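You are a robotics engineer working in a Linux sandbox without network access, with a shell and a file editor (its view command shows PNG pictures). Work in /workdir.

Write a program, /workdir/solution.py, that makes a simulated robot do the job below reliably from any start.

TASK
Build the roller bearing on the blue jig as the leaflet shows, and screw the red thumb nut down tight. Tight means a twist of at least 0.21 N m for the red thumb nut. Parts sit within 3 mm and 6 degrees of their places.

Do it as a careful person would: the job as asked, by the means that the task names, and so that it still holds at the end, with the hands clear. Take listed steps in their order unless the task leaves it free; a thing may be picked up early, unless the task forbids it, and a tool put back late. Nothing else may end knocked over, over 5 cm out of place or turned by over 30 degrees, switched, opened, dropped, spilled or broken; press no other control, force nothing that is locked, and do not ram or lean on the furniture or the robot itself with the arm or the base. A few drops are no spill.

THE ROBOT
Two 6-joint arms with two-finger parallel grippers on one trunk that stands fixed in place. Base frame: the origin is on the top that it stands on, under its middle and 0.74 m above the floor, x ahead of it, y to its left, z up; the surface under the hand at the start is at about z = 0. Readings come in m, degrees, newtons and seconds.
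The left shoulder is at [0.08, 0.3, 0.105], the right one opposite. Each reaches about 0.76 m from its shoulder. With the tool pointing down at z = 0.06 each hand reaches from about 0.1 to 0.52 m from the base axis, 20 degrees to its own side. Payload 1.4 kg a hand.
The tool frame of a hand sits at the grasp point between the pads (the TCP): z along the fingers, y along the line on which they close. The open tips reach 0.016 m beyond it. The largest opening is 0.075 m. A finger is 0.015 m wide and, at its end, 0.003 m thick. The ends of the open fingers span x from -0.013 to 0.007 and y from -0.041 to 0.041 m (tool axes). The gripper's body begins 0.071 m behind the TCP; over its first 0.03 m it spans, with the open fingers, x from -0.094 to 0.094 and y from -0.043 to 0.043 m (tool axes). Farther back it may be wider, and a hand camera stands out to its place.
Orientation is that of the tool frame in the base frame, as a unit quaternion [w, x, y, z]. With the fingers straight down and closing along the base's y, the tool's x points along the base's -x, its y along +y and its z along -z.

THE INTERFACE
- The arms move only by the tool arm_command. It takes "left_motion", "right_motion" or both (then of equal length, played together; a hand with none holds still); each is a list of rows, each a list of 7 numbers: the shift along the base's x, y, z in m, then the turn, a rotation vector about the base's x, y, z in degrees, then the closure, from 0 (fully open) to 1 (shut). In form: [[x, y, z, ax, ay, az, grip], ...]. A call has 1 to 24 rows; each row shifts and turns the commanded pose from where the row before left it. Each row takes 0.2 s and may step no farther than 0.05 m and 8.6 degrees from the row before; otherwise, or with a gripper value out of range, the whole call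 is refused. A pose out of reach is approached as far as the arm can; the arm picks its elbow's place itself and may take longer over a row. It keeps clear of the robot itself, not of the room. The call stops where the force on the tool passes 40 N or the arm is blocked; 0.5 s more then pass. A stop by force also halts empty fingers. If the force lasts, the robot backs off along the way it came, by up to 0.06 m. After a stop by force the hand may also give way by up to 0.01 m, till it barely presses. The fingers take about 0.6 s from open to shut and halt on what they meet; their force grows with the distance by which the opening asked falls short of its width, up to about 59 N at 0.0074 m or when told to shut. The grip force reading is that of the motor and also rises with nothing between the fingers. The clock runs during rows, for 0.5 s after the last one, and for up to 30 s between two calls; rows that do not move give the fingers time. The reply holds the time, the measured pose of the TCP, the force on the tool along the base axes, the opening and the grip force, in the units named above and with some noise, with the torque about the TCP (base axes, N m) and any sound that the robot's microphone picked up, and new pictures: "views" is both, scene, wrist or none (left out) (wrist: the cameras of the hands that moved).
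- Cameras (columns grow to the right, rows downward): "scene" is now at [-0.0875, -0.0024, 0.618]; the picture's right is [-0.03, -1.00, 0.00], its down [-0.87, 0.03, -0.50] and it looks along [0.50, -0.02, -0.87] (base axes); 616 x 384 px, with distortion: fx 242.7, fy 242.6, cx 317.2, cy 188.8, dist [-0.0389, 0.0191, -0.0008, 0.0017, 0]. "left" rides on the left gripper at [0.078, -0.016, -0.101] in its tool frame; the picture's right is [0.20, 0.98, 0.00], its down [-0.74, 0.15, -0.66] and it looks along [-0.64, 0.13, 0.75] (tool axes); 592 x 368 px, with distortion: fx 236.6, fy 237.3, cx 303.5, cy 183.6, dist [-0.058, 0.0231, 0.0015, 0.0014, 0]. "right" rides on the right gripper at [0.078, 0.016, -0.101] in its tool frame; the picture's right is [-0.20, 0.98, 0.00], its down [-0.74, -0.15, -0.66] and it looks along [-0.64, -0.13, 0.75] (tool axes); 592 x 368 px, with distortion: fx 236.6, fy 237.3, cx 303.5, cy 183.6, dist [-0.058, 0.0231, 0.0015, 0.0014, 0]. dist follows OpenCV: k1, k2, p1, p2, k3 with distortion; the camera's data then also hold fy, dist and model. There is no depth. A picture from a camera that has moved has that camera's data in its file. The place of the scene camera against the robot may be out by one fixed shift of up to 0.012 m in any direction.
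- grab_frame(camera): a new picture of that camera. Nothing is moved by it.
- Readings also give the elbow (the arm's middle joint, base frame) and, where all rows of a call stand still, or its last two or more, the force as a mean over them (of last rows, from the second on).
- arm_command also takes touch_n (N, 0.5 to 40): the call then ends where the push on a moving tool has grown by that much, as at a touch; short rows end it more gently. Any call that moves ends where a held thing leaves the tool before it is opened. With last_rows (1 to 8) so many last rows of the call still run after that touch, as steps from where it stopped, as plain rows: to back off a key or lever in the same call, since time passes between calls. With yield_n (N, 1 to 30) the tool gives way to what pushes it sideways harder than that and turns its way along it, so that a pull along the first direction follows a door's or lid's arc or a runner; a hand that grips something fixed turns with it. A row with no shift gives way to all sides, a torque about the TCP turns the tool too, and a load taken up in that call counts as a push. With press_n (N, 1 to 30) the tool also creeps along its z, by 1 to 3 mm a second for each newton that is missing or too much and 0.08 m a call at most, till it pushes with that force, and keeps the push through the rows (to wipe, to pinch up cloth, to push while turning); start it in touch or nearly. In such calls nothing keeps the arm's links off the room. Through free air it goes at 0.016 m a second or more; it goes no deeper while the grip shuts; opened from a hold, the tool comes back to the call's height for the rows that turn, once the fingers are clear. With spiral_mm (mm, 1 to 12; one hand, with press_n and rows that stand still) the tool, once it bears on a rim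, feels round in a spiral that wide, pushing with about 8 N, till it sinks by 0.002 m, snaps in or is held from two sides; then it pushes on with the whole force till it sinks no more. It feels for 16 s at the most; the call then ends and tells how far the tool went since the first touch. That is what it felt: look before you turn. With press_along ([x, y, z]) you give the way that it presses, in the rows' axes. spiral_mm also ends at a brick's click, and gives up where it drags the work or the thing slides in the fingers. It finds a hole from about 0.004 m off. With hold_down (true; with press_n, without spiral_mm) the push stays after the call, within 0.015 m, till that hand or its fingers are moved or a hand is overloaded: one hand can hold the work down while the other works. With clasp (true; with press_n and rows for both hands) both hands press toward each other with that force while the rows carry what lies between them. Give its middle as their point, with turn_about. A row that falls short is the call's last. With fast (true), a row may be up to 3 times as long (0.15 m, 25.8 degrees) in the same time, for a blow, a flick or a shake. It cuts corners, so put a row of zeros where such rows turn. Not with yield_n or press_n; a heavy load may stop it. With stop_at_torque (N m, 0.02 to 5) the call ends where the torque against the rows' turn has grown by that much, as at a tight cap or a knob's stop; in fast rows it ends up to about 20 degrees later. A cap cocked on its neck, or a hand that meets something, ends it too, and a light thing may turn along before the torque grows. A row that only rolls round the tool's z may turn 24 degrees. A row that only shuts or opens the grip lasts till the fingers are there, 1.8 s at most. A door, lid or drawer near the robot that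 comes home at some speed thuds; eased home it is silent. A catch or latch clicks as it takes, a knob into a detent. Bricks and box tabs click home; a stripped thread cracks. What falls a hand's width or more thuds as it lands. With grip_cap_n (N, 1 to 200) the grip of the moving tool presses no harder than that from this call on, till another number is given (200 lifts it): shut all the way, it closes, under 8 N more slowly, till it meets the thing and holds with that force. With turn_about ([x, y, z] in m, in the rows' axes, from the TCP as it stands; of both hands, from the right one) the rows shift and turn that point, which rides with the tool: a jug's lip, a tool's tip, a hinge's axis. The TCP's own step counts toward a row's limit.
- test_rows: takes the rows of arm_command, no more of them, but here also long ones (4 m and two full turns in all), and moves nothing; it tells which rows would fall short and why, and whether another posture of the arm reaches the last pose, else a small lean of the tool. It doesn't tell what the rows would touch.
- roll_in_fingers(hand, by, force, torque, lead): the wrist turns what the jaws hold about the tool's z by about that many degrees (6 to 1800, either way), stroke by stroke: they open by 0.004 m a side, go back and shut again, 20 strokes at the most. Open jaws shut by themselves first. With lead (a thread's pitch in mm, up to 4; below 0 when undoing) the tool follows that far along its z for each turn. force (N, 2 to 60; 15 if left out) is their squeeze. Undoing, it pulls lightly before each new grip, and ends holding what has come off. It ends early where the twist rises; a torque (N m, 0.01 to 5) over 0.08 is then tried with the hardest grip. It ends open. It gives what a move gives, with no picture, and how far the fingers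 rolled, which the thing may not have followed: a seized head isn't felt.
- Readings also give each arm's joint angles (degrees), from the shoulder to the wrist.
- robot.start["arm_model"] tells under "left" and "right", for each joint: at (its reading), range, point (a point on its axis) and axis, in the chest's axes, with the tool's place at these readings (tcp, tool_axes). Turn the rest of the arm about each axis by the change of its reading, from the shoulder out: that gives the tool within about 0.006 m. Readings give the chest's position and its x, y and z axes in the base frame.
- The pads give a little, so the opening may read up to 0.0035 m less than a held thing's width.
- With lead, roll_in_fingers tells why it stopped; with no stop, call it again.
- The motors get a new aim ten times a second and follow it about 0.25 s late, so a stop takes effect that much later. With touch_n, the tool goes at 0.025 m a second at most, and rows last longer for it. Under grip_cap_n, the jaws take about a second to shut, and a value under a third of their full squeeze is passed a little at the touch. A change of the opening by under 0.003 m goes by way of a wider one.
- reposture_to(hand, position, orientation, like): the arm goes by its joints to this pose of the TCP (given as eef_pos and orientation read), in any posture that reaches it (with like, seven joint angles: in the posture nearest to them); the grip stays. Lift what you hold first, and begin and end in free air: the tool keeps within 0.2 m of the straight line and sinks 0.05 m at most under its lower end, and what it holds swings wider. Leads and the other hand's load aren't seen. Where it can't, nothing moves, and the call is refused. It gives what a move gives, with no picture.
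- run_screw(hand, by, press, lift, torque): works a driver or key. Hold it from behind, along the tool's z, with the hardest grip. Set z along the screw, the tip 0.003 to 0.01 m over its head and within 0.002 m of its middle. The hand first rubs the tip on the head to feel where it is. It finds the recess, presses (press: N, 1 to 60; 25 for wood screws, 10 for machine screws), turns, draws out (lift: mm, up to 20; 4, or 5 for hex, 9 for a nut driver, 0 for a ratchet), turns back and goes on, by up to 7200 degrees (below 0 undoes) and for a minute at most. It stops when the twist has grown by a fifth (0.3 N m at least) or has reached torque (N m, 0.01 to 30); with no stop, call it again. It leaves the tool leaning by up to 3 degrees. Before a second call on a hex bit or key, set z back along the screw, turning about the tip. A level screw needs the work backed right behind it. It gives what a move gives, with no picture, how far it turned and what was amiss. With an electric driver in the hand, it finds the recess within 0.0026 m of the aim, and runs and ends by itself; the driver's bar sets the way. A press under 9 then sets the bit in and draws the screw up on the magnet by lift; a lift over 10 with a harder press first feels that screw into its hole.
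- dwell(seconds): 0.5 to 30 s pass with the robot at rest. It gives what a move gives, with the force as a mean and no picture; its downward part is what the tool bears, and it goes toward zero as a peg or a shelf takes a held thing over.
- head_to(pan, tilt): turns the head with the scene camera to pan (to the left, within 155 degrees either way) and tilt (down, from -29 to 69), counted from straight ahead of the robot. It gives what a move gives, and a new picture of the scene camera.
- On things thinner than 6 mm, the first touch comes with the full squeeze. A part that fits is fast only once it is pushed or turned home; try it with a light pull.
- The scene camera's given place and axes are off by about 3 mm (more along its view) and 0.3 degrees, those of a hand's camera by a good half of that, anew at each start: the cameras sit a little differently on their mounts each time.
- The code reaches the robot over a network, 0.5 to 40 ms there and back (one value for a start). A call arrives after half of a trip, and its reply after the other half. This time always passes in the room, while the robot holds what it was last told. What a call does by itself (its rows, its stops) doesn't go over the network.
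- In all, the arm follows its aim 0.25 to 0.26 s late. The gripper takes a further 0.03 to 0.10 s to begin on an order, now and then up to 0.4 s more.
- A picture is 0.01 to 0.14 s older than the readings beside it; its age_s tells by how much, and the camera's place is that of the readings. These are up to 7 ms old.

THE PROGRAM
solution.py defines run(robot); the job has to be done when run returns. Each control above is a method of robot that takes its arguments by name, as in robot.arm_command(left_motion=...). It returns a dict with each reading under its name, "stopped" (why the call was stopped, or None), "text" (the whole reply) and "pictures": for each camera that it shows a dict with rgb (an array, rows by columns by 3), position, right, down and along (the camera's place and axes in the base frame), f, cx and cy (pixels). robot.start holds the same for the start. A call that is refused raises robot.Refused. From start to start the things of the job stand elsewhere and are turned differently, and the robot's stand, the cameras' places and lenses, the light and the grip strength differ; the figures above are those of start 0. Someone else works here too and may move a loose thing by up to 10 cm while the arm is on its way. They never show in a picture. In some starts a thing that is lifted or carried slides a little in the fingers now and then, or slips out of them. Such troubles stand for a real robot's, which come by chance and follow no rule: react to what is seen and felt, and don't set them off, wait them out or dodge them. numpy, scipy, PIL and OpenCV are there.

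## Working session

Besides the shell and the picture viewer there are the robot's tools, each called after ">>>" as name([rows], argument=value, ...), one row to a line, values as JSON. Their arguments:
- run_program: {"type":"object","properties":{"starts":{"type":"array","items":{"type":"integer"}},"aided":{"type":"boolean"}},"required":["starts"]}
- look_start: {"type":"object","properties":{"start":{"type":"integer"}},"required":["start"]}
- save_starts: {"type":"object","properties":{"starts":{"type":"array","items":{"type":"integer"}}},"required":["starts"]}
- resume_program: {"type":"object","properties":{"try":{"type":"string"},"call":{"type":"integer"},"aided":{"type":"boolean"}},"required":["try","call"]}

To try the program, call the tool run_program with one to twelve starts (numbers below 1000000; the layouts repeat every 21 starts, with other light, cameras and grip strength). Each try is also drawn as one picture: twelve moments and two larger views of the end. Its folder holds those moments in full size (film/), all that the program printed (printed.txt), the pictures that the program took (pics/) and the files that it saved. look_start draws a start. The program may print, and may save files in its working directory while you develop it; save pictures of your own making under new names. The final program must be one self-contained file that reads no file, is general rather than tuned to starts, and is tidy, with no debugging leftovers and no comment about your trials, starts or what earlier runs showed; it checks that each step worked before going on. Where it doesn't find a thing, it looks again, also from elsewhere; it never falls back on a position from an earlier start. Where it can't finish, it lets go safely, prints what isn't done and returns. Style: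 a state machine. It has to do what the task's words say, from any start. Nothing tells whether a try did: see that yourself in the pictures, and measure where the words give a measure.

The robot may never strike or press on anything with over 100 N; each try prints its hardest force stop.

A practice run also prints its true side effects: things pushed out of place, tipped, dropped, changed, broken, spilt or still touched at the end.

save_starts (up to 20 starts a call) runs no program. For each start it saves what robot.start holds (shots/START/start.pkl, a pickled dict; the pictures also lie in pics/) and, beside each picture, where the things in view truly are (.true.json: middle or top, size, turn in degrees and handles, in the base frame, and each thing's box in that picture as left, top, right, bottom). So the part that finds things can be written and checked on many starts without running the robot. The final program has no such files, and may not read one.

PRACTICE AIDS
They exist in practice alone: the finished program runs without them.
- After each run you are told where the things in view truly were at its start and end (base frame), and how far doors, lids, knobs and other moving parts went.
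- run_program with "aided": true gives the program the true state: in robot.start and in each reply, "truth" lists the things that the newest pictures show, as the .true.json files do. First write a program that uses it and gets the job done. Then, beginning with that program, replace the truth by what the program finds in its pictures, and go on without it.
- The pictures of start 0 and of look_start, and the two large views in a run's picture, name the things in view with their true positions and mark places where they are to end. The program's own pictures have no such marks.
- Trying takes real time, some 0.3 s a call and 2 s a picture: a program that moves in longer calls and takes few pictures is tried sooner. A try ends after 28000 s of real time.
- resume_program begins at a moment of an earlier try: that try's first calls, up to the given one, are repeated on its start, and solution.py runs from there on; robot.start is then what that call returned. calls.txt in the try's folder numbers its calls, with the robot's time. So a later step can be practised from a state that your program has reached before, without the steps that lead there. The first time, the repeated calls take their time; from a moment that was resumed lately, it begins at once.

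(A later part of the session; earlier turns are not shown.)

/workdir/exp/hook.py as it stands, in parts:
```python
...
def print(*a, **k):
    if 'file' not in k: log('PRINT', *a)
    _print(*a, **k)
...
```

>>> run_program(starts=[212,213,214,215,216,217,218,219,220,221,222,224])

```text
start 212: the program ran to its end; ended at 838 s after 404 calls; force stops 0; side effects: none; picture: runs/049_start212/film.png
truly, at the start (base frame, m): bearing roller middle [0.459, -0.132, 0.013], turned -45.0 degrees; bearing roller middle [0.151, -0.349, 0.013], turned -13.0 degrees; bearing roller middle [0.53, -0.526, 0.013], turned 161.0 degrees; bearing roller middle [0.11, -0.182, 0.013], turned -136.0 degrees; bearing roller middle [0.347, -0.599, 0.013], turned 31.0 degrees; bearing roller middle [0.211, -0.536, 0.013], turned -65.0 degrees; bearing roller middle [0.459, -0.299, 0.013], turned -171.0 degrees; bearing roller middle [0.202, -0.377, 0.013], turned -124.0 degrees; bearing roller middle [0.401, -0.508, 0.013], turned 14.0 degrees; bearing roller middle [0.472, -0.067, 0.013], turned -57.0 degrees; bearing roller middle [0.21, -0.207, 0.013], turned 124.0 degrees; bearing roller middle [0.38, -0.589, 0.013], turned 91.0 degrees; ribbed inner ring middle [0.183, 0.17, 0.016], turned -85.0 degrees; brass cage middle [0.172, -0.04, 0.013], turned -47.0 degrees; wide outer ring middle [0.382, 0.097, 0.018], turned 98.0 degrees; thin angle ring middle [0.385, -0.046, 0.007], turned -66.0 degrees
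truly, at the end (base frame, m): bearing roller middle [0.301, -0.212, 0.03], turned -46.0 degrees; bearing roller middle [0.337, -0.148, 0.03], turned -122.0 degrees; bearing roller middle [0.288, -0.198, 0.03], turned 68.0 degrees; bearing roller middle [0.288, -0.163, 0.03], turned 113.0 degrees; bearing roller middle [0.301, -0.149, 0.03], turned -142.0 degrees; bearing roller middle [0.319, -0.143, 0.03], turned 119.0 degrees; bearing roller middle [0.283, -0.18, 0.03], turned -145.0 degrees; brass cage middle [0.319, -0.18, 0.025], turned -120.0 degrees; wide outer ring middle [0.319, -0.18, 0.03], turned 154.0 degrees; thin angle ring middle [0.32, -0.18, 0.05], turned -81.0 degrees; clamp disc middle [0.32, -0.179, 0.062], turned -160.0 degrees; red thumb nut middle [0.32, -0.18, 0.075], turned 120.0 degrees; roller rack middle [0.3, -0.4, 0.006], turned -90.0 degrees
The bearing is built and the thumb nut is tight.

start 213: the program ran to its end; ended at 986 s after 466 calls; force stops 0; side effects: none; picture: runs/049_start213/film.png
truly, at the start (base frame, m): bearing roller middle [0.143, 0.238, 0.013], turned -41.0 degrees; bearing roller middle [0.423, -0.119, 0.013], turned 56.0 degrees; bearing roller middle [0.401, -0.163, 0.013], turned -143.0 degrees; bearing roller middle [0.141, 0.152, 0.013], turned 156.0 degrees; bearing roller middle [0.214, 0.091, 0.013], turned 160.0 degrees; bearing roller middle [0.364, -0.035, 0.013], turned 67.0 degrees; bearing roller middle [0.311, 0.199, 0.013], turned -110.0 degrees; bearing roller middle [0.086, -0.18, 0.013], turned -119.0 degrees; bearing roller middle [0.297, -0.288, 0.013], turned -60.0 degrees; bearing roller middle [0.144, -0.034, 0.013], turned -49.0 degrees; bearing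 roller middle [0.489, -0.243, 0.013], turned -142.0 degrees; bearing roller middle [0.123, -0.164, 0.013], turned -138.0 degrees; ribbed inner ring middle [0.449, 0.027, 0.016], turned 43.0 degrees; brass cage middle [0.238, 0.233, 0.013], turned 2.0 degrees; wide outer ring middle [0.309, 0.375, 0.018], turned -40.0 degrees; clamp disc middle [0.383, 0.23, 0.005], turned 159.0 degrees
truly, at the end (base frame, m): bearing roller middle [0.302, 0.102, 0.03], turned -57.0 degrees; bearing roller middle [0.337, 0.039, 0.03], turned -18.0 degrees; bearing roller middle [0.338, 0.102, 0.03], turned -23.0 degrees; bearing roller middle [0.356, 0.071, 0.03], turned -173.0 degrees; bearing roller middle [0.283, 0.071, 0.03], turned 72.0 degrees; bearing roller middle [0.351, 0.089, 0.03], turned -158.0 degrees; bearing roller middle [0.32, 0.107, 0.03], turned -36.0 degrees; bearing roller middle [0.288, 0.089, 0.03], turned 17.0 degrees; bearing roller middle [0.319, 0.034, 0.03], turned -49.0 degrees; bearing roller middle [0.301, 0.039, 0.03], turned -52.0 degrees; bearing roller middle [0.288, 0.053, 0.03], turned 71.0 degrees; ribbed inner ring middle [0.32, 0.07, 0.028], turned 133.0 degrees; brass cage middle [0.319, 0.071, 0.025], turned -30.0 degrees; wide outer ring middle [0.319, 0.071, 0.03], turned -98.0 degrees; thin angle ring middle [0.32, 0.07, 0.05], turned 150.0 degrees; clamp disc middle [0.32, 0.071, 0.062], turned 128.0 degrees
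Setback: the right arm stopped: right hand out of reach, approached as far as the arm can
Setback: the left arm stopped: left hand out of reach, approached as far as the arm can
The bearing is built and the thumb nut is tight.

start 214: the program ran to its end; ended at 919 s after 425 calls; force stops 0; side effects: none; picture: runs/049_start214/film.png
truly, at the start (base frame, m): bearing roller middle [0.318, 0.066, 0.013], turned 87.0 degrees; bearing roller middle [0.236, 0.153, 0.013], turned 171.0 degrees; bearing roller middle [0.448, 0.04, 0.013], turned -78.0 degrees; bearing roller middle [0.359, -0.06, 0.013], turned -38.0 degrees; bearing roller middle [0.325, -0.158, 0.013], turned -61.0 degrees; bearing roller middle [0.183, 0.183, 0.013], turned -175.0 degrees; bearing roller middle [0.264, 0.115, 0.013], turned -95.0 degrees; bearing roller middle [0.078, -0.102, 0.013], turned -96.0 degrees; bearing roller middle [0.389, 0.296, 0.013], turned 84.0 degrees; bearing roller middle [0.428, -0.066, 0.013], turned -77.0 degrees; bearing roller middle [0.093, 0.112, 0.013], turned -168.0 degrees; bearing roller middle [0.146, 0.092, 0.013], turned -74.0 degrees; ribbed inner ring middle [0.383, 0.487, 0.016], turned 19.0 degrees; brass cage middle [0.535, 0.123, 0.013], turned -102.0 degrees; wide outer ring middle [0.618, 0.423, 0.018], turned -47.0 degrees; thin angle ring middle [0.319, 0.357, 0.007], turned 149.0 degrees
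truly, at the end (base frame, m): bearing roller middle [0.356, 0.116, 0.03], turned 28.0 degrees; bearing roller middle [0.372, 0.107, 0.03], turned 126.0 degrees; bearing roller middle [0.371, 0.176, 0.03], turned -48.0 degrees; bearing roller middle [0.391, 0.106, 0.03], turned -143.0 degrees; bearing roller middle [0.347, 0.151, 0.03], turned 139.0 degrees; bearing roller middle [0.407, 0.168, 0.03], turned -20.0 degrees; bearing roller middle [0.407, 0.116, 0.03], turned -51.0 degrees; bearing roller middle [0.346, 0.132, 0.03], turned -168.0 degrees; bearing roller middle [0.39, 0.177, 0.03], turned -48.0 degrees; bearing roller middle [0.356, 0.167, 0.03], turned 1.0 degrees; ribbed inner ring middle [0.382, 0.142, 0.028], turned -40.0 degrees; brass cage middle [0.381, 0.142, 0.025], turned -105.0 degrees; wide outer ring middle [0.382, 0.141, 0.03], turned -68.0 degrees; thin angle ring middle [0.382, 0.141, 0.05], turned 104.0 degrees; clamp disc middle [0.381, 0.142, 0.062], turned -75.0 degrees; red thumb nut middle [0.382, 0.141, 0.075], turned -142.0 degrees
The bearing is built and the thumb nut is tight.

start 215: the program ran to its end; ended at 861 s after 380 calls; force stops 0; side effects: none; picture: runs/049_start215/film.png
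truly, at the start (base frame, m): bearing roller middle [0.482, 0.173, 0.013], turned -129.0 degrees; bearing roller middle [0.166, 0.054, 0.013], turned -83.0 degrees; bearing roller middle [0.225, 0.061, 0.013], turned 173.0 degrees; bearing roller middle [0.14, -0.125, 0.013], turned -1.0 degrees; bearing roller middle [0.428, -0.135, 0.013], turned -161.0 degrees; bearing roller middle [0.446, -0.024, 0.013], turned -104.0 degrees; bearing roller middle [0.197, 0.012, 0.013], turned -106.0 degrees; bearing roller middle [0.24, 0.011, 0.013], turned 140.0 degrees; bearing roller middle [0.188, -0.057, 0.013], turned 38.0 degrees; bearing roller middle [0.131, 0.019, 0.013], turned -25.0 degrees; bearing roller middle [0.261, 0.255, 0.013], turned 91.0 degrees; bearing roller middle [0.306, -0.241, 0.013], turned -51.0 degrees; ribbed inner ring middle [0.18, 0.252, 0.016], turned 57.0 degrees; brass cage middle [0.365, 0.276, 0.013], turned -52.0 degrees; wide outer ring middle [0.389, 0.431, 0.018], turned 55.0 degrees; thin angle ring middle [0.16, 0.453, 0.007], turned -16.0 degrees
truly, at the end (base frame, m): bearing roller middle [0.337, 0.152, 0.03], turned -8.0 degrees; bearing roller middle [0.288, 0.101, 0.03], turned -143.0 degrees; bearing roller middle [0.318, 0.156, 0.03], turned -81.0 degrees; bearing roller middle [0.351, 0.139, 0.03], turned 121.0 degrees; bearing roller middle [0.352, 0.102, 0.03], turned -88.0 degrees; bearing roller middle [0.302, 0.088, 0.03], turned 78.0 degrees; bearing roller middle [0.32, 0.083, 0.03], turned -106.0 degrees; bearing roller middle [0.283, 0.118, 0.03], turned 55.0 degrees; bearing roller middle [0.356, 0.121, 0.03], turned 100.0 degrees; bearing roller middle [0.3, 0.151, 0.03], turned 138.0 degrees; bearing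 roller middle [0.338, 0.088, 0.03], turned 47.0 degrees; bearing roller middle [0.287, 0.137, 0.03], turned 115.0 degrees; ribbed inner ring middle [0.32, 0.12, 0.028], turned -3.0 degrees; brass cage middle [0.319, 0.12, 0.025], turned -88.0 degrees; wide outer ring middle [0.32, 0.12, 0.03], turned -4.0 degrees; thin angle ring middle [0.32, 0.12, 0.05], turned -137.0 degrees
The bearing is built and the thumb nut is tight.

start 216: the program ran to its end; ended at 892 s after 391 calls; force stops 0; side effects: none; picture: runs/049_start216/film.png
truly, at the start (base frame, m): bearing roller middle [0.158, 0.079, 0.013], turned -167.0 degrees; bearing roller middle [0.213, 0.141, 0.013], turned 3.0 degrees; bearing roller middle [0.487, -0.049, 0.013], turned -13.0 degrees; bearing roller middle [0.2, -0.055, 0.013], turned -137.0 degrees; bearing roller middle [0.49, -0.125, 0.013], turned 93.0 degrees; bearing roller middle [0.063, -0.092, 0.013], turned 71.0 degrees; bearing roller middle [0.17, 0.124, 0.013], turned 14.0 degrees; bearing roller middle [0.208, 0.076, 0.013], turned 58.0 degrees; bearing roller middle [0.464, 0.086, 0.013], turned 27.0 degrees; bearing roller middle [0.449, 0.176, 0.013], turned 7.0 degrees; bearing roller middle [0.415, -0.108, 0.013], turned 80.0 degrees; bearing roller middle [0.515, -0.192, 0.013], turned 99.0 degrees; ribbed inner ring middle [0.241, 0.259, 0.016], turned 27.0 degrees; brass cage middle [0.371, 0.263, 0.013], turned 96.0 degrees; wide outer ring middle [0.464, 0.434, 0.018], turned 11.0 degrees; thin angle ring middle [0.28, 0.398, 0.007], turned 90.0 degrees
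truly, at the end (base frame, m): bearing roller middle [0.32, 0.084, 0.03], turned 179.0 degrees; bearing roller middle [0.283, 0.12, 0.03], turned -85.0 degrees; bearing roller middle [0.352, 0.102, 0.03], turned -12.0 degrees; bearing roller middle [0.3, 0.151, 0.03], turned 16.0 degrees; bearing roller middle [0.301, 0.088, 0.03], turned 34.0 degrees; bearing roller middle [0.351, 0.139, 0.03], turned -169.0 degrees; bearing roller middle [0.356, 0.121, 0.03], turned 58.0 degrees; bearing roller middle [0.318, 0.156, 0.03], turned 179.0 degrees; bearing roller middle [0.338, 0.089, 0.03], turned 92.0 degrees; bearing roller middle [0.288, 0.102, 0.03], turned -112.0 degrees; bearing roller middle [0.337, 0.152, 0.03], turned -115.0 degrees; bearing roller middle [0.288, 0.138, 0.03], turned -55.0 degrees; ribbed inner ring middle [0.32, 0.12, 0.028], turned 12.0 degrees; brass cage middle [0.319, 0.12, 0.025], turned 31.0 degrees; wide outer ring middle [0.32, 0.119, 0.03], turned -38.0 degrees; thin angle ring middle [0.32, 0.12, 0.05], turned 33.0 degrees
The bearing is built and the thumb nut is tight.

start 217: the program ran to its end; ended at 1161 s after 526 calls; force stops 0; side effects: none; picture: runs/049_start217/film.png
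truly, at the start (base frame, m): bearing roller middle [0.44, 0.117, 0.013], turned -26.0 degrees; bearing roller middle [0.305, -0.294, 0.013], turned 5.0 degrees; bearing roller middle [0.461, -0.061, 0.013], turned 65.0 degrees; bearing roller middle [0.583, -0.145, 0.013], turned 114.0 degrees; bearing roller middle [0.295, 0.257, 0.013], turned 116.0 degrees; bearing roller middle [0.423, 0.206, 0.013], turned 119.0 degrees; bearing roller middle [0.164, 0.097, 0.013], turned 33.0 degrees; bearing roller middle [0.516, -0.211, 0.013], turned -87.0 degrees; bearing roller middle [0.335, -0.221, 0.013], turned 85.0 degrees; bearing roller middle [0.246, 0.019, 0.013], turned -132.0 degrees; bearing roller middle [0.435, -0.214, 0.013], turned -51.0 degrees; bearing roller middle [0.207, -0.027, 0.013], turned -133.0 degrees; ribbed inner ring middle [0.126, -0.023, 0.016], turned -79.0 degrees; brass cage middle [0.394, 0.308, 0.013], turned -76.0 degrees; wide outer ring middle [0.245, 0.382, 0.018], turned -173.0 degrees; thin angle ring middle [0.058, 0.17, 0.007], turned 105.0 degrees
truly, at the end (base frame, m): bearing roller middle [0.319, 0.084, 0.03], turned -72.0 degrees; bearing roller middle [0.301, 0.152, 0.03], turned -98.0 degrees; bearing roller middle [0.337, 0.088, 0.03], turned 16.0 degrees; bearing roller middle [0.338, 0.152, 0.03], turned -80.0 degrees; bearing roller middle [0.351, 0.139, 0.03], turned 145.0 degrees; bearing roller middle [0.319, 0.157, 0.03], turned -166.0 degrees; bearing roller middle [0.284, 0.12, 0.03], turned -55.0 degrees; bearing roller middle [0.301, 0.089, 0.03], turned -164.0 degrees; bearing roller middle [0.288, 0.102, 0.03], turned 166.0 degrees; bearing roller middle [0.288, 0.138, 0.03], turned -7.0 degrees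; bearing roller middle [0.356, 0.121, 0.03], turned -74.0 degrees; ribbed inner ring middle [0.32, 0.12, 0.028], turned -41.0 degrees; brass cage middle [0.319, 0.12, 0.025], turned -120.0 degrees; wide outer ring middle [0.32, 0.121, 0.03], turned 111.0 degrees; thin angle ring middle [0.32, 0.12, 0.05], turned 91.0 degrees; clamp disc middle [0.319, 0.12, 0.062], turned -144.0 degrees
Setback: the angle ring has shifted in the fingers
The bearing is built and the thumb nut is tight.

start 218: the program ran to its end; ended at 1261 s after 567 calls; force stops 0; side effects: none; picture: runs/049_start218/film.png
truly, at the start (base frame, m): bearing roller middle [0.573, -0.084, 0.013], turned -121.0 degrees; bearing roller middle [0.359, -0.223, 0.013], turned 51.0 degrees; bearing roller middle [0.528, 0.066, 0.013], turned 119.0 degrees; bearing roller middle [0.084, -0.027, 0.013], turned -139.0 degrees; bearing roller middle [0.213, 0.132, 0.013], turned -180.0 degrees; bearing roller middle [0.465, 0.163, 0.013], turned 42.0 degrees; bearing roller middle [0.315, -0.24, 0.013], turned 45.0 degrees; bearing roller middle [0.34, -0.183, 0.013], turned 155.0 degrees; bearing roller middle [0.375, -0.161, 0.013], turned 174.0 degrees; bearing roller middle [0.168, -0.229, 0.013], turned -65.0 degrees; bearing roller middle [0.214, -0.253, 0.013], turned 102.0 degrees; bearing roller middle [0.472, -0.2, 0.013], turned 52.0 degrees; ribbed inner ring middle [0.626, 0.06, 0.016], turned -59.0 degrees; brass cage middle [0.543, -0.209, 0.013], turned 93.0 degrees; wide outer ring middle [0.802, -0.09, 0.018], turned -46.0 degrees; thin angle ring middle [0.748, 0.12, 0.007], turned 81.0 degrees
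truly, at the end (base frame, m): bearing roller middle [0.469, -0.107, 0.03], turned 65.0 degrees; bearing roller middle [0.469, -0.033, 0.03], turned -156.0 degrees; wide outer ring middle [0.471, -0.07, 0.03], turned -78.0 degrees; thin angle ring middle [0.47, -0.07, 0.05], turned -95.0 degrees; clamp disc middle [0.469, -0.07, 0.062], turned -91.0 degrees; red thumb nut middle [0.47, -0.07, 0.075], turned -103.0 degrees
The bearing is built and the thumb nut is tight.

start 219: the program ran to its end; ended at 959 s after 458 calls; force stops 0; side effects: none; picture: runs/049_start219/film.png
truly, at the start (base frame, m): bearing roller middle [0.436, 0.072, 0.013], turned 25.0 degrees; bearing roller middle [0.429, -0.04, 0.013], turned 17.0 degrees; bearing roller middle [0.221, 0.192, 0.013], turned 67.0 degrees; bearing roller middle [0.093, 0.085, 0.013], turned -73.0 degrees; bearing roller middle [0.232, 0.137, 0.013], turned 2.0 degrees; bearing roller middle [0.123, -0.019, 0.013], turned -156.0 degrees; bearing roller middle [0.329, -0.122, 0.013], turned 87.0 degrees; bearing roller middle [0.227, 0.345, 0.013], turned -75.0 degrees; bearing roller middle [0.497, -0.001, 0.013], turned 150.0 degrees; bearing roller middle [0.462, -0.108, 0.013], turned -21.0 degrees; bearing roller middle [0.195, -0.023, 0.013], turned -145.0 degrees; bearing roller middle [0.182, 0.103, 0.013], turned -52.0 degrees; ribbed inner ring middle [0.437, 0.187, 0.016], turned 146.0 degrees; brass cage middle [0.322, 0.441, 0.013], turned 86.0 degrees; wide outer ring middle [0.046, 0.493, 0.018], turned 62.0 degrees; thin angle ring middle [0.437, 0.349, 0.007], turned 1.0 degrees
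truly, at the end (base frame, m): bearing roller middle [0.319, 0.256, 0.03], turned 100.0 degrees; bearing roller middle [0.3, 0.189, 0.03], turned 95.0 degrees; bearing roller middle [0.356, 0.221, 0.03], turned 126.0 degrees; bearing roller middle [0.288, 0.202, 0.03], turned -149.0 degrees; bearing roller middle [0.302, 0.251, 0.03], turned 108.0 degrees; bearing roller middle [0.338, 0.189, 0.03], turned -110.0 degrees; bearing roller middle [0.337, 0.252, 0.03], turned -48.0 degrees; bearing roller middle [0.283, 0.221, 0.03], turned 109.0 degrees; bearing roller middle [0.351, 0.202, 0.03], turned -121.0 degrees; bearing roller middle [0.289, 0.238, 0.03], turned 54.0 degrees; bearing roller middle [0.351, 0.239, 0.03], turned -54.0 degrees; bearing roller middle [0.319, 0.184, 0.03], turned -67.0 degrees; ribbed inner ring middle [0.32, 0.22, 0.028], turned -162.0 degrees; brass cage middle [0.319, 0.221, 0.025], turned 30.0 degrees; wide outer ring middle [0.319, 0.221, 0.03], turned -62.0 degrees; thin angle ring middle [0.32, 0.22, 0.05], turned -21.0 degrees
Setback: the left arm stopped: stopped in row 5 (left hand): the held thing left the tool; the commanded pose is now the measured one
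The bearing is built and the thumb nut is tight.

start 220: the program ran to its end; ended at 1100 s after 520 calls; force stops 0; side effects: none; picture: runs/049_start220/film.png
truly, at the start (base frame, m): bearing roller middle [0.122, 0.11, 0.013], turned 59.0 degrees; bearing roller middle [0.096, 0.046, 0.013], turned 0.0 degrees; bearing roller middle [0.429, -0.057, 0.013], turned -167.0 degrees; bearing roller middle [0.397, -0.003, 0.013], turned -103.0 degrees; bearing roller middle [0.261, -0.134, 0.013], turned 37.0 degrees; bearing roller middle [0.438, 0.147, 0.013], turned 67.0 degrees; bearing roller middle [0.117, 0.151, 0.013], turned 151.0 degrees; bearing roller middle [0.079, 0.107, 0.013], turned -78.0 degrees; bearing roller middle [0.53, -0.057, 0.013], turned -117.0 degrees; bearing roller middle [0.101, -0.067, 0.013], turned 50.0 degrees; bearing roller middle [0.134, 0.068, 0.013], turned -172.0 degrees; bearing roller middle [0.43, -0.142, 0.013], turned 39.0 degrees; ribbed inner ring middle [0.191, 0.426, 0.016], turned -159.0 degrees; brass cage middle [0.386, 0.387, 0.013], turned 67.0 degrees; wide outer ring middle [0.466, 0.531, 0.018], turned -90.0 degrees; thin angle ring middle [0.226, 0.552, 0.007], turned -21.0 degrees
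truly, at the end (base frame, m): bearing roller middle [0.283, 0.22, 0.03], turned 58.0 degrees; bearing roller middle [0.319, 0.183, 0.03], turned 4.0 degrees; bearing roller middle [0.288, 0.238, 0.03], turned -106.0 degrees; bearing roller middle [0.338, 0.188, 0.03], turned 167.0 degrees; bearing roller middle [0.337, 0.252, 0.03], turned -97.0 degrees; bearing roller middle [0.351, 0.239, 0.03], turned 156.0 degrees; bearing roller middle [0.3, 0.251, 0.03], turned -78.0 degrees; bearing roller middle [0.319, 0.257, 0.03], turned 73.0 degrees; bearing roller middle [0.301, 0.188, 0.03], turned 49.0 degrees; bearing roller middle [0.288, 0.202, 0.03], turned 4.0 degrees; bearing roller middle [0.356, 0.22, 0.03], turned -109.0 degrees; bearing roller middle [0.351, 0.202, 0.03], turned 127.0 degrees; ribbed inner ring middle [0.32, 0.22, 0.028], turned 141.0 degrees; brass cage middle [0.319, 0.22, 0.025], turned -30.0 degrees; wide outer ring middle [0.318, 0.22, 0.03], turned 180.0 degrees; thin angle ring middle [0.32, 0.22, 0.05], turned -26.0 degrees
The bearing is built and the thumb nut is tight.

start 221: the program ran to its end; ended at 937 s after 416 calls; force stops 0; side effects: none; picture: runs/049_start221/film.png
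truly, at the start (base frame, m): bearing roller middle [0.303, 0.217, 0.013], turned 108.0 degrees; bearing roller middle [0.182, -0.027, 0.013], turned -77.0 degrees; bearing roller middle [0.199, -0.287, 0.013], turned 96.0 degrees; bearing roller middle [0.103, -0.061, 0.013], turned -55.0 degrees; bearing roller middle [0.458, 0.046, 0.013], turned -108.0 degrees; bearing roller middle [0.435, 0.148, 0.013], turned 106.0 degrees; bearing roller middle [0.149, -0.126, 0.013], turned -44.0 degrees; bearing roller middle [0.348, -0.298, 0.013], turned -99.0 degrees; bearing roller middle [0.523, -0.25, 0.013], turned 46.0 degrees; bearing roller middle [0.428, 0.106, 0.013], turned -22.0 degrees; bearing roller middle [0.122, -0.214, 0.013], turned -145.0 degrees; bearing roller middle [0.127, -0.014, 0.013], turned 167.0 degrees; ribbed inner ring middle [0.402, 0.247, 0.016], turned 150.0 degrees; brass cage middle [0.181, 0.083, 0.013], turned 114.0 degrees; wide outer ring middle [0.344, 0.429, 0.018], turned -108.0 degrees; thin angle ring middle [0.174, 0.262, 0.007], turned -81.0 degrees
truly, at the end (base frame, m): bearing roller middle [0.302, 0.102, 0.03], turned 62.0 degrees; bearing roller middle [0.283, 0.071, 0.03], turned -163.0 degrees; bearing roller middle [0.288, 0.089, 0.03], turned -157.0 degrees; bearing roller middle [0.318, 0.034, 0.03], turned -59.0 degrees; bearing roller middle [0.336, 0.038, 0.03], turned -18.0 degrees; bearing roller middle [0.351, 0.088, 0.03], turned -166.0 degrees; bearing roller middle [0.356, 0.069, 0.03], turned -44.0 degrees; bearing roller middle [0.338, 0.101, 0.03], turned 66.0 degrees; bearing roller middle [0.3, 0.039, 0.03], turned -14.0 degrees; bearing roller middle [0.288, 0.053, 0.03], turned -68.0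 degrees; bearing roller middle [0.32, 0.106, 0.03], turned -54.0 degrees; ribbed inner ring middle [0.32, 0.07, 0.028], turned 105.0 degrees; brass cage middle [0.319, 0.07, 0.025], turned 149.0 degrees; wide outer ring middle [0.32, 0.07, 0.03], turned -170.0 degrees; thin angle ring middle [0.32, 0.07, 0.05], turned -142.0 degrees; clamp disc middle [0.319, 0.07, 0.062], turned -147.0 degrees
Setback: the fingers did not get down beside the roller
The bearing is built and the thumb nut is tight.

start 222: the program ran to its end; ended at 977 s after 425 calls; force stops 0; side effects: none; picture: runs/049_start222/film.png
truly, at the start (base frame, m): bearing roller middle [0.443, 0.136, 0.013], turned 81.0 degrees; bearing roller middle [0.394, 0.108, 0.013], turned 140.0 degrees; bearing roller middle [0.165, 0.114, 0.013], turned -133.0 degrees; bearing roller middle [0.161, 0.034, 0.013], turned 0.0 degrees; bearing roller middle [0.087, -0.007, 0.013], turned -93.0 degrees; bearing roller middle [0.052, -0.172, 0.013], turned 150.0 degrees; bearing roller middle [0.355, -0.123, 0.013], turned 56.0 degrees; bearing roller middle [0.291, -0.237, 0.013], turned -143.0 degrees; bearing roller middle [0.113, 0.056, 0.013], turned 136.0 degrees; bearing roller middle [0.063, 0.046, 0.013], turned -131.0 degrees; bearing roller middle [0.469, -0.218, 0.013], turned 61.0 degrees; bearing roller middle [0.518, -0.136, 0.013], turned 167.0 degrees; ribbed inner ring middle [0.249, 0.269, 0.016], turned 49.0 degrees; brass cage middle [0.067, 0.152, 0.013], turned 29.0 degrees; wide outer ring middle [0.213, 0.39, 0.018], turned 172.0 degrees; thin angle ring middle [0.401, 0.234, 0.007], turned -30.0 degrees
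truly, at the end (base frame, m): bearing roller middle [0.269, 0.156, 0.03], turned -130.0 degrees; bearing roller middle [0.301, 0.138, 0.03], turned -99.0 degrees; bearing roller middle [0.306, 0.12, 0.03], turned -89.0 degrees; bearing roller middle [0.233, 0.121, 0.03], turned -73.0 degrees; bearing roller middle [0.287, 0.152, 0.03], turned 114.0 degrees; bearing roller middle [0.301, 0.102, 0.03], turned 15.0 degrees; bearing roller middle [0.237, 0.103, 0.03], turned -121.0 degrees; bearing roller middle [0.25, 0.089, 0.03], turned -113.0 degrees; bearing roller middle [0.269, 0.083, 0.03], turned 91.0 degrees; bearing roller middle [0.238, 0.139, 0.03], turned 170.0 degrees; bearing roller middle [0.287, 0.088, 0.03], turned 16.0 degrees; bearing roller middle [0.252, 0.152, 0.03], turned -176.0 degrees; ribbed inner ring middle [0.27, 0.12, 0.028], turned 5.0 degrees; brass cage middle [0.269, 0.121, 0.025], turned -1.0 degrees; wide outer ring middle [0.27, 0.12, 0.03], turned 68.0 degrees; thin angle ring middle [0.27, 0.12, 0.05], turned -60.0 degrees
Setback: the cage has shifted in the fingers
Setback: the right arm cannot go straight up or down there
Setback: the roller has shifted in the fingers
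The bearing is built and the thumb nut is tight.

start 224: the program ran to its end; ended at 854 s after 401 calls; force stops 0; side effects: none; picture: runs/049_start224/film.png
truly, at the start (base frame, m): bearing roller middle [0.141, 0.106, 0.013], turned 82.0 degrees; bearing roller middle [0.306, -0.045, 0.013], turned 161.0 degrees; bearing roller middle [0.348, 0.001, 0.013], turned -50.0 degrees; bearing roller middle [0.467, 0.034, 0.013], turned -168.0 degrees; bearing roller middle [0.518, 0.214, 0.013], turned -137.0 degrees; bearing roller middle [0.297, 0.218, 0.013], turned 104.0 degrees; bearing roller middle [0.393, 0.013, 0.013], turned 160.0 degrees; bearing roller middle [0.084, -0.109, 0.013], turned -169.0 degrees; bearing roller middle [0.565, 0.276, 0.013], turned 63.0 degrees; bearing roller middle [0.38, -0.081, 0.013], turned 118.0 degrees; bearing roller middle [0.27, -0.149, 0.013], turned -115.0 degrees; bearing roller middle [0.247, 0.243, 0.013], turned 35.0 degrees; ribbed inner ring middle [0.609, 0.2, 0.016], turned 149.0 degrees; brass cage middle [0.356, 0.3, 0.013], turned -17.0 degrees; wide outer ring middle [0.674, 0.395, 0.018], turned -66.0 degrees; thin angle ring middle [0.406, 0.487, 0.007], turned -23.0 degrees
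truly, at the end (base frame, m): bearing roller middle [0.355, 0.116, 0.03], turned 41.0 degrees; bearing roller middle [0.356, 0.167, 0.03], turned -137.0 degrees; bearing roller middle [0.346, 0.151, 0.03], turned -65.0 degrees; bearing roller middle [0.371, 0.177, 0.03], turned 57.0 degrees; bearing roller middle [0.39, 0.177, 0.03], turned 150.0 degrees; bearing roller middle [0.371, 0.106, 0.03], turned 160.0 degrees; bearing roller middle [0.407, 0.116, 0.03], turned -119.0 degrees; bearing roller middle [0.346, 0.132, 0.03], turned 162.0 degrees; bearing roller middle [0.39, 0.106, 0.03], turned 5.0 degrees; bearing roller middle [0.407, 0.168, 0.03], turned 80.0 degrees; ribbed inner ring middle [0.381, 0.142, 0.028], turned 130.0 degrees; brass cage middle [0.381, 0.142, 0.025], turned -45.0 degrees; wide outer ring middle [0.38, 0.141, 0.03], turned -88.0 degrees; thin angle ring middle [0.382, 0.142, 0.05], turned -83.0 degrees; clamp disc middle [0.381, 0.141, 0.062], turned -154.0 degrees; red thumb nut middle [0.382, 0.141, 0.075], turned 136.0 degrees
The bearing is built and the thumb nut is tight.
```

```bash
cd /workdir && ls runs/049_start218 runs/049_start218/film && ls runs/049_start218/pics | tail -6 && tail -12 runs/049_start218/calls.txt | cut -c1-250 && python3 -c "
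from PIL import Image
print(Image.open('runs/049_start218/film.png').size)"
```

```text
runs/049_start218:
calls.txt
film
film.png
pics
printed.txt
solution.py

runs/049_start218/film:
00_0s.png
01_42s.png
02_91s.png
03_149s.png
04_238s.png
05_331s.png
06_514s.png
07_670s.png
08_717s.png
09_887s.png
10_1038s.png
11_1261s.png
510_right.json
510_right.png
515_right.json
515_right.png
622_right.json
622_right.png
556 1236.0 s arm_command
557 1237.8 s arm_command
558 1239.6 s arm_command
559 1245.2 s arm_command
560 1246.4 s arm_command
561 1247.3 s arm_command
562 1249.1 s arm_command
563 1250.4 s arm_command
564 1251.2 s arm_command
565 1253.1 s arm_command
566 1258.9 s arm_command
567 1260.5 s arm_command
(1280, 1000)
```

View /workdir/runs/049_start218/film.png

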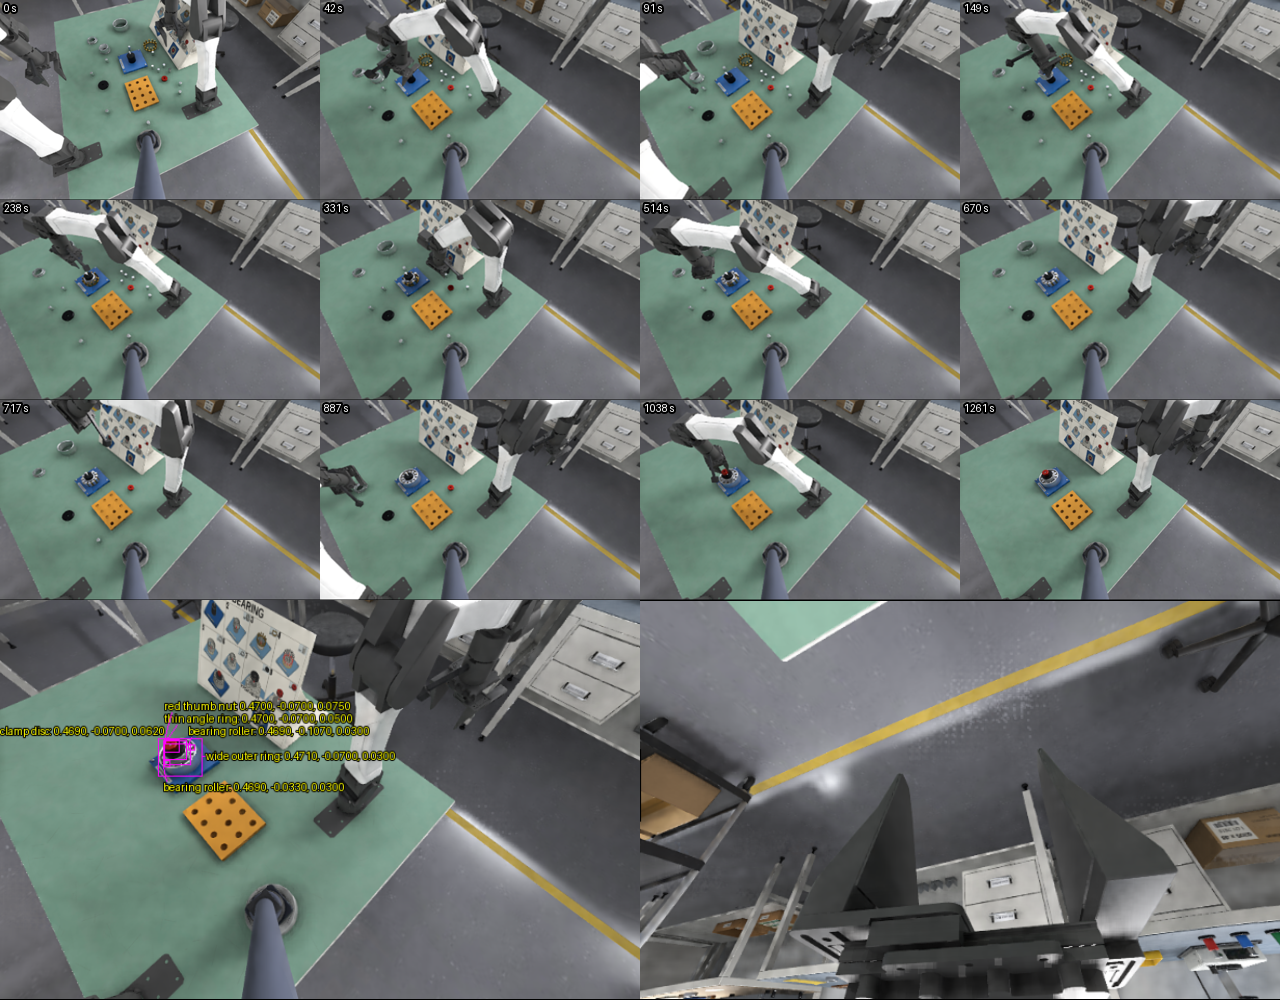

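```bash
cd /workdir && cat > exp/ends.py <<'EOF'
import sys,glob,os
import numpy as np, cv2
b=sys.argv[1]; ims=[]; ims2=[]
for d in sorted(glob.glob(f'runs/{b}_*')):
    f=cv2.imread(d+'/film.png')[600:1000,0:640].copy()
    cv2.putText(f,d[-3:],(5,390),0,0.8,(0,0,255),2); ims.append(f)
    p=sorted(glob.glob(d+'/pics/*.png'))[-1]; g=cv2.imread(p)
    g=cv2.resize(g[60:330,150:450],None,fx=1.4,fy=1.4,interpolation=cv2.INTER_CUBIC); cv2.putText(g,d[-3:]+' '+os.path.basename(p),(5,20),0,0.6,(0,0,255),2); ims2.append(g)
def m(ims,c,n):
    while len(ims)%c: ims.append(ims[0]*0)
    cv2.imwrite(n,np.vstack([np.hstack(ims[i:i+c]) for i in range(0,len(ims),c)]))
m(ims,3,'v/a.png'); m(ims2,4,'v/b.png')
EOF
python3 exp/ends.py 049
```

```text
(no output)
```

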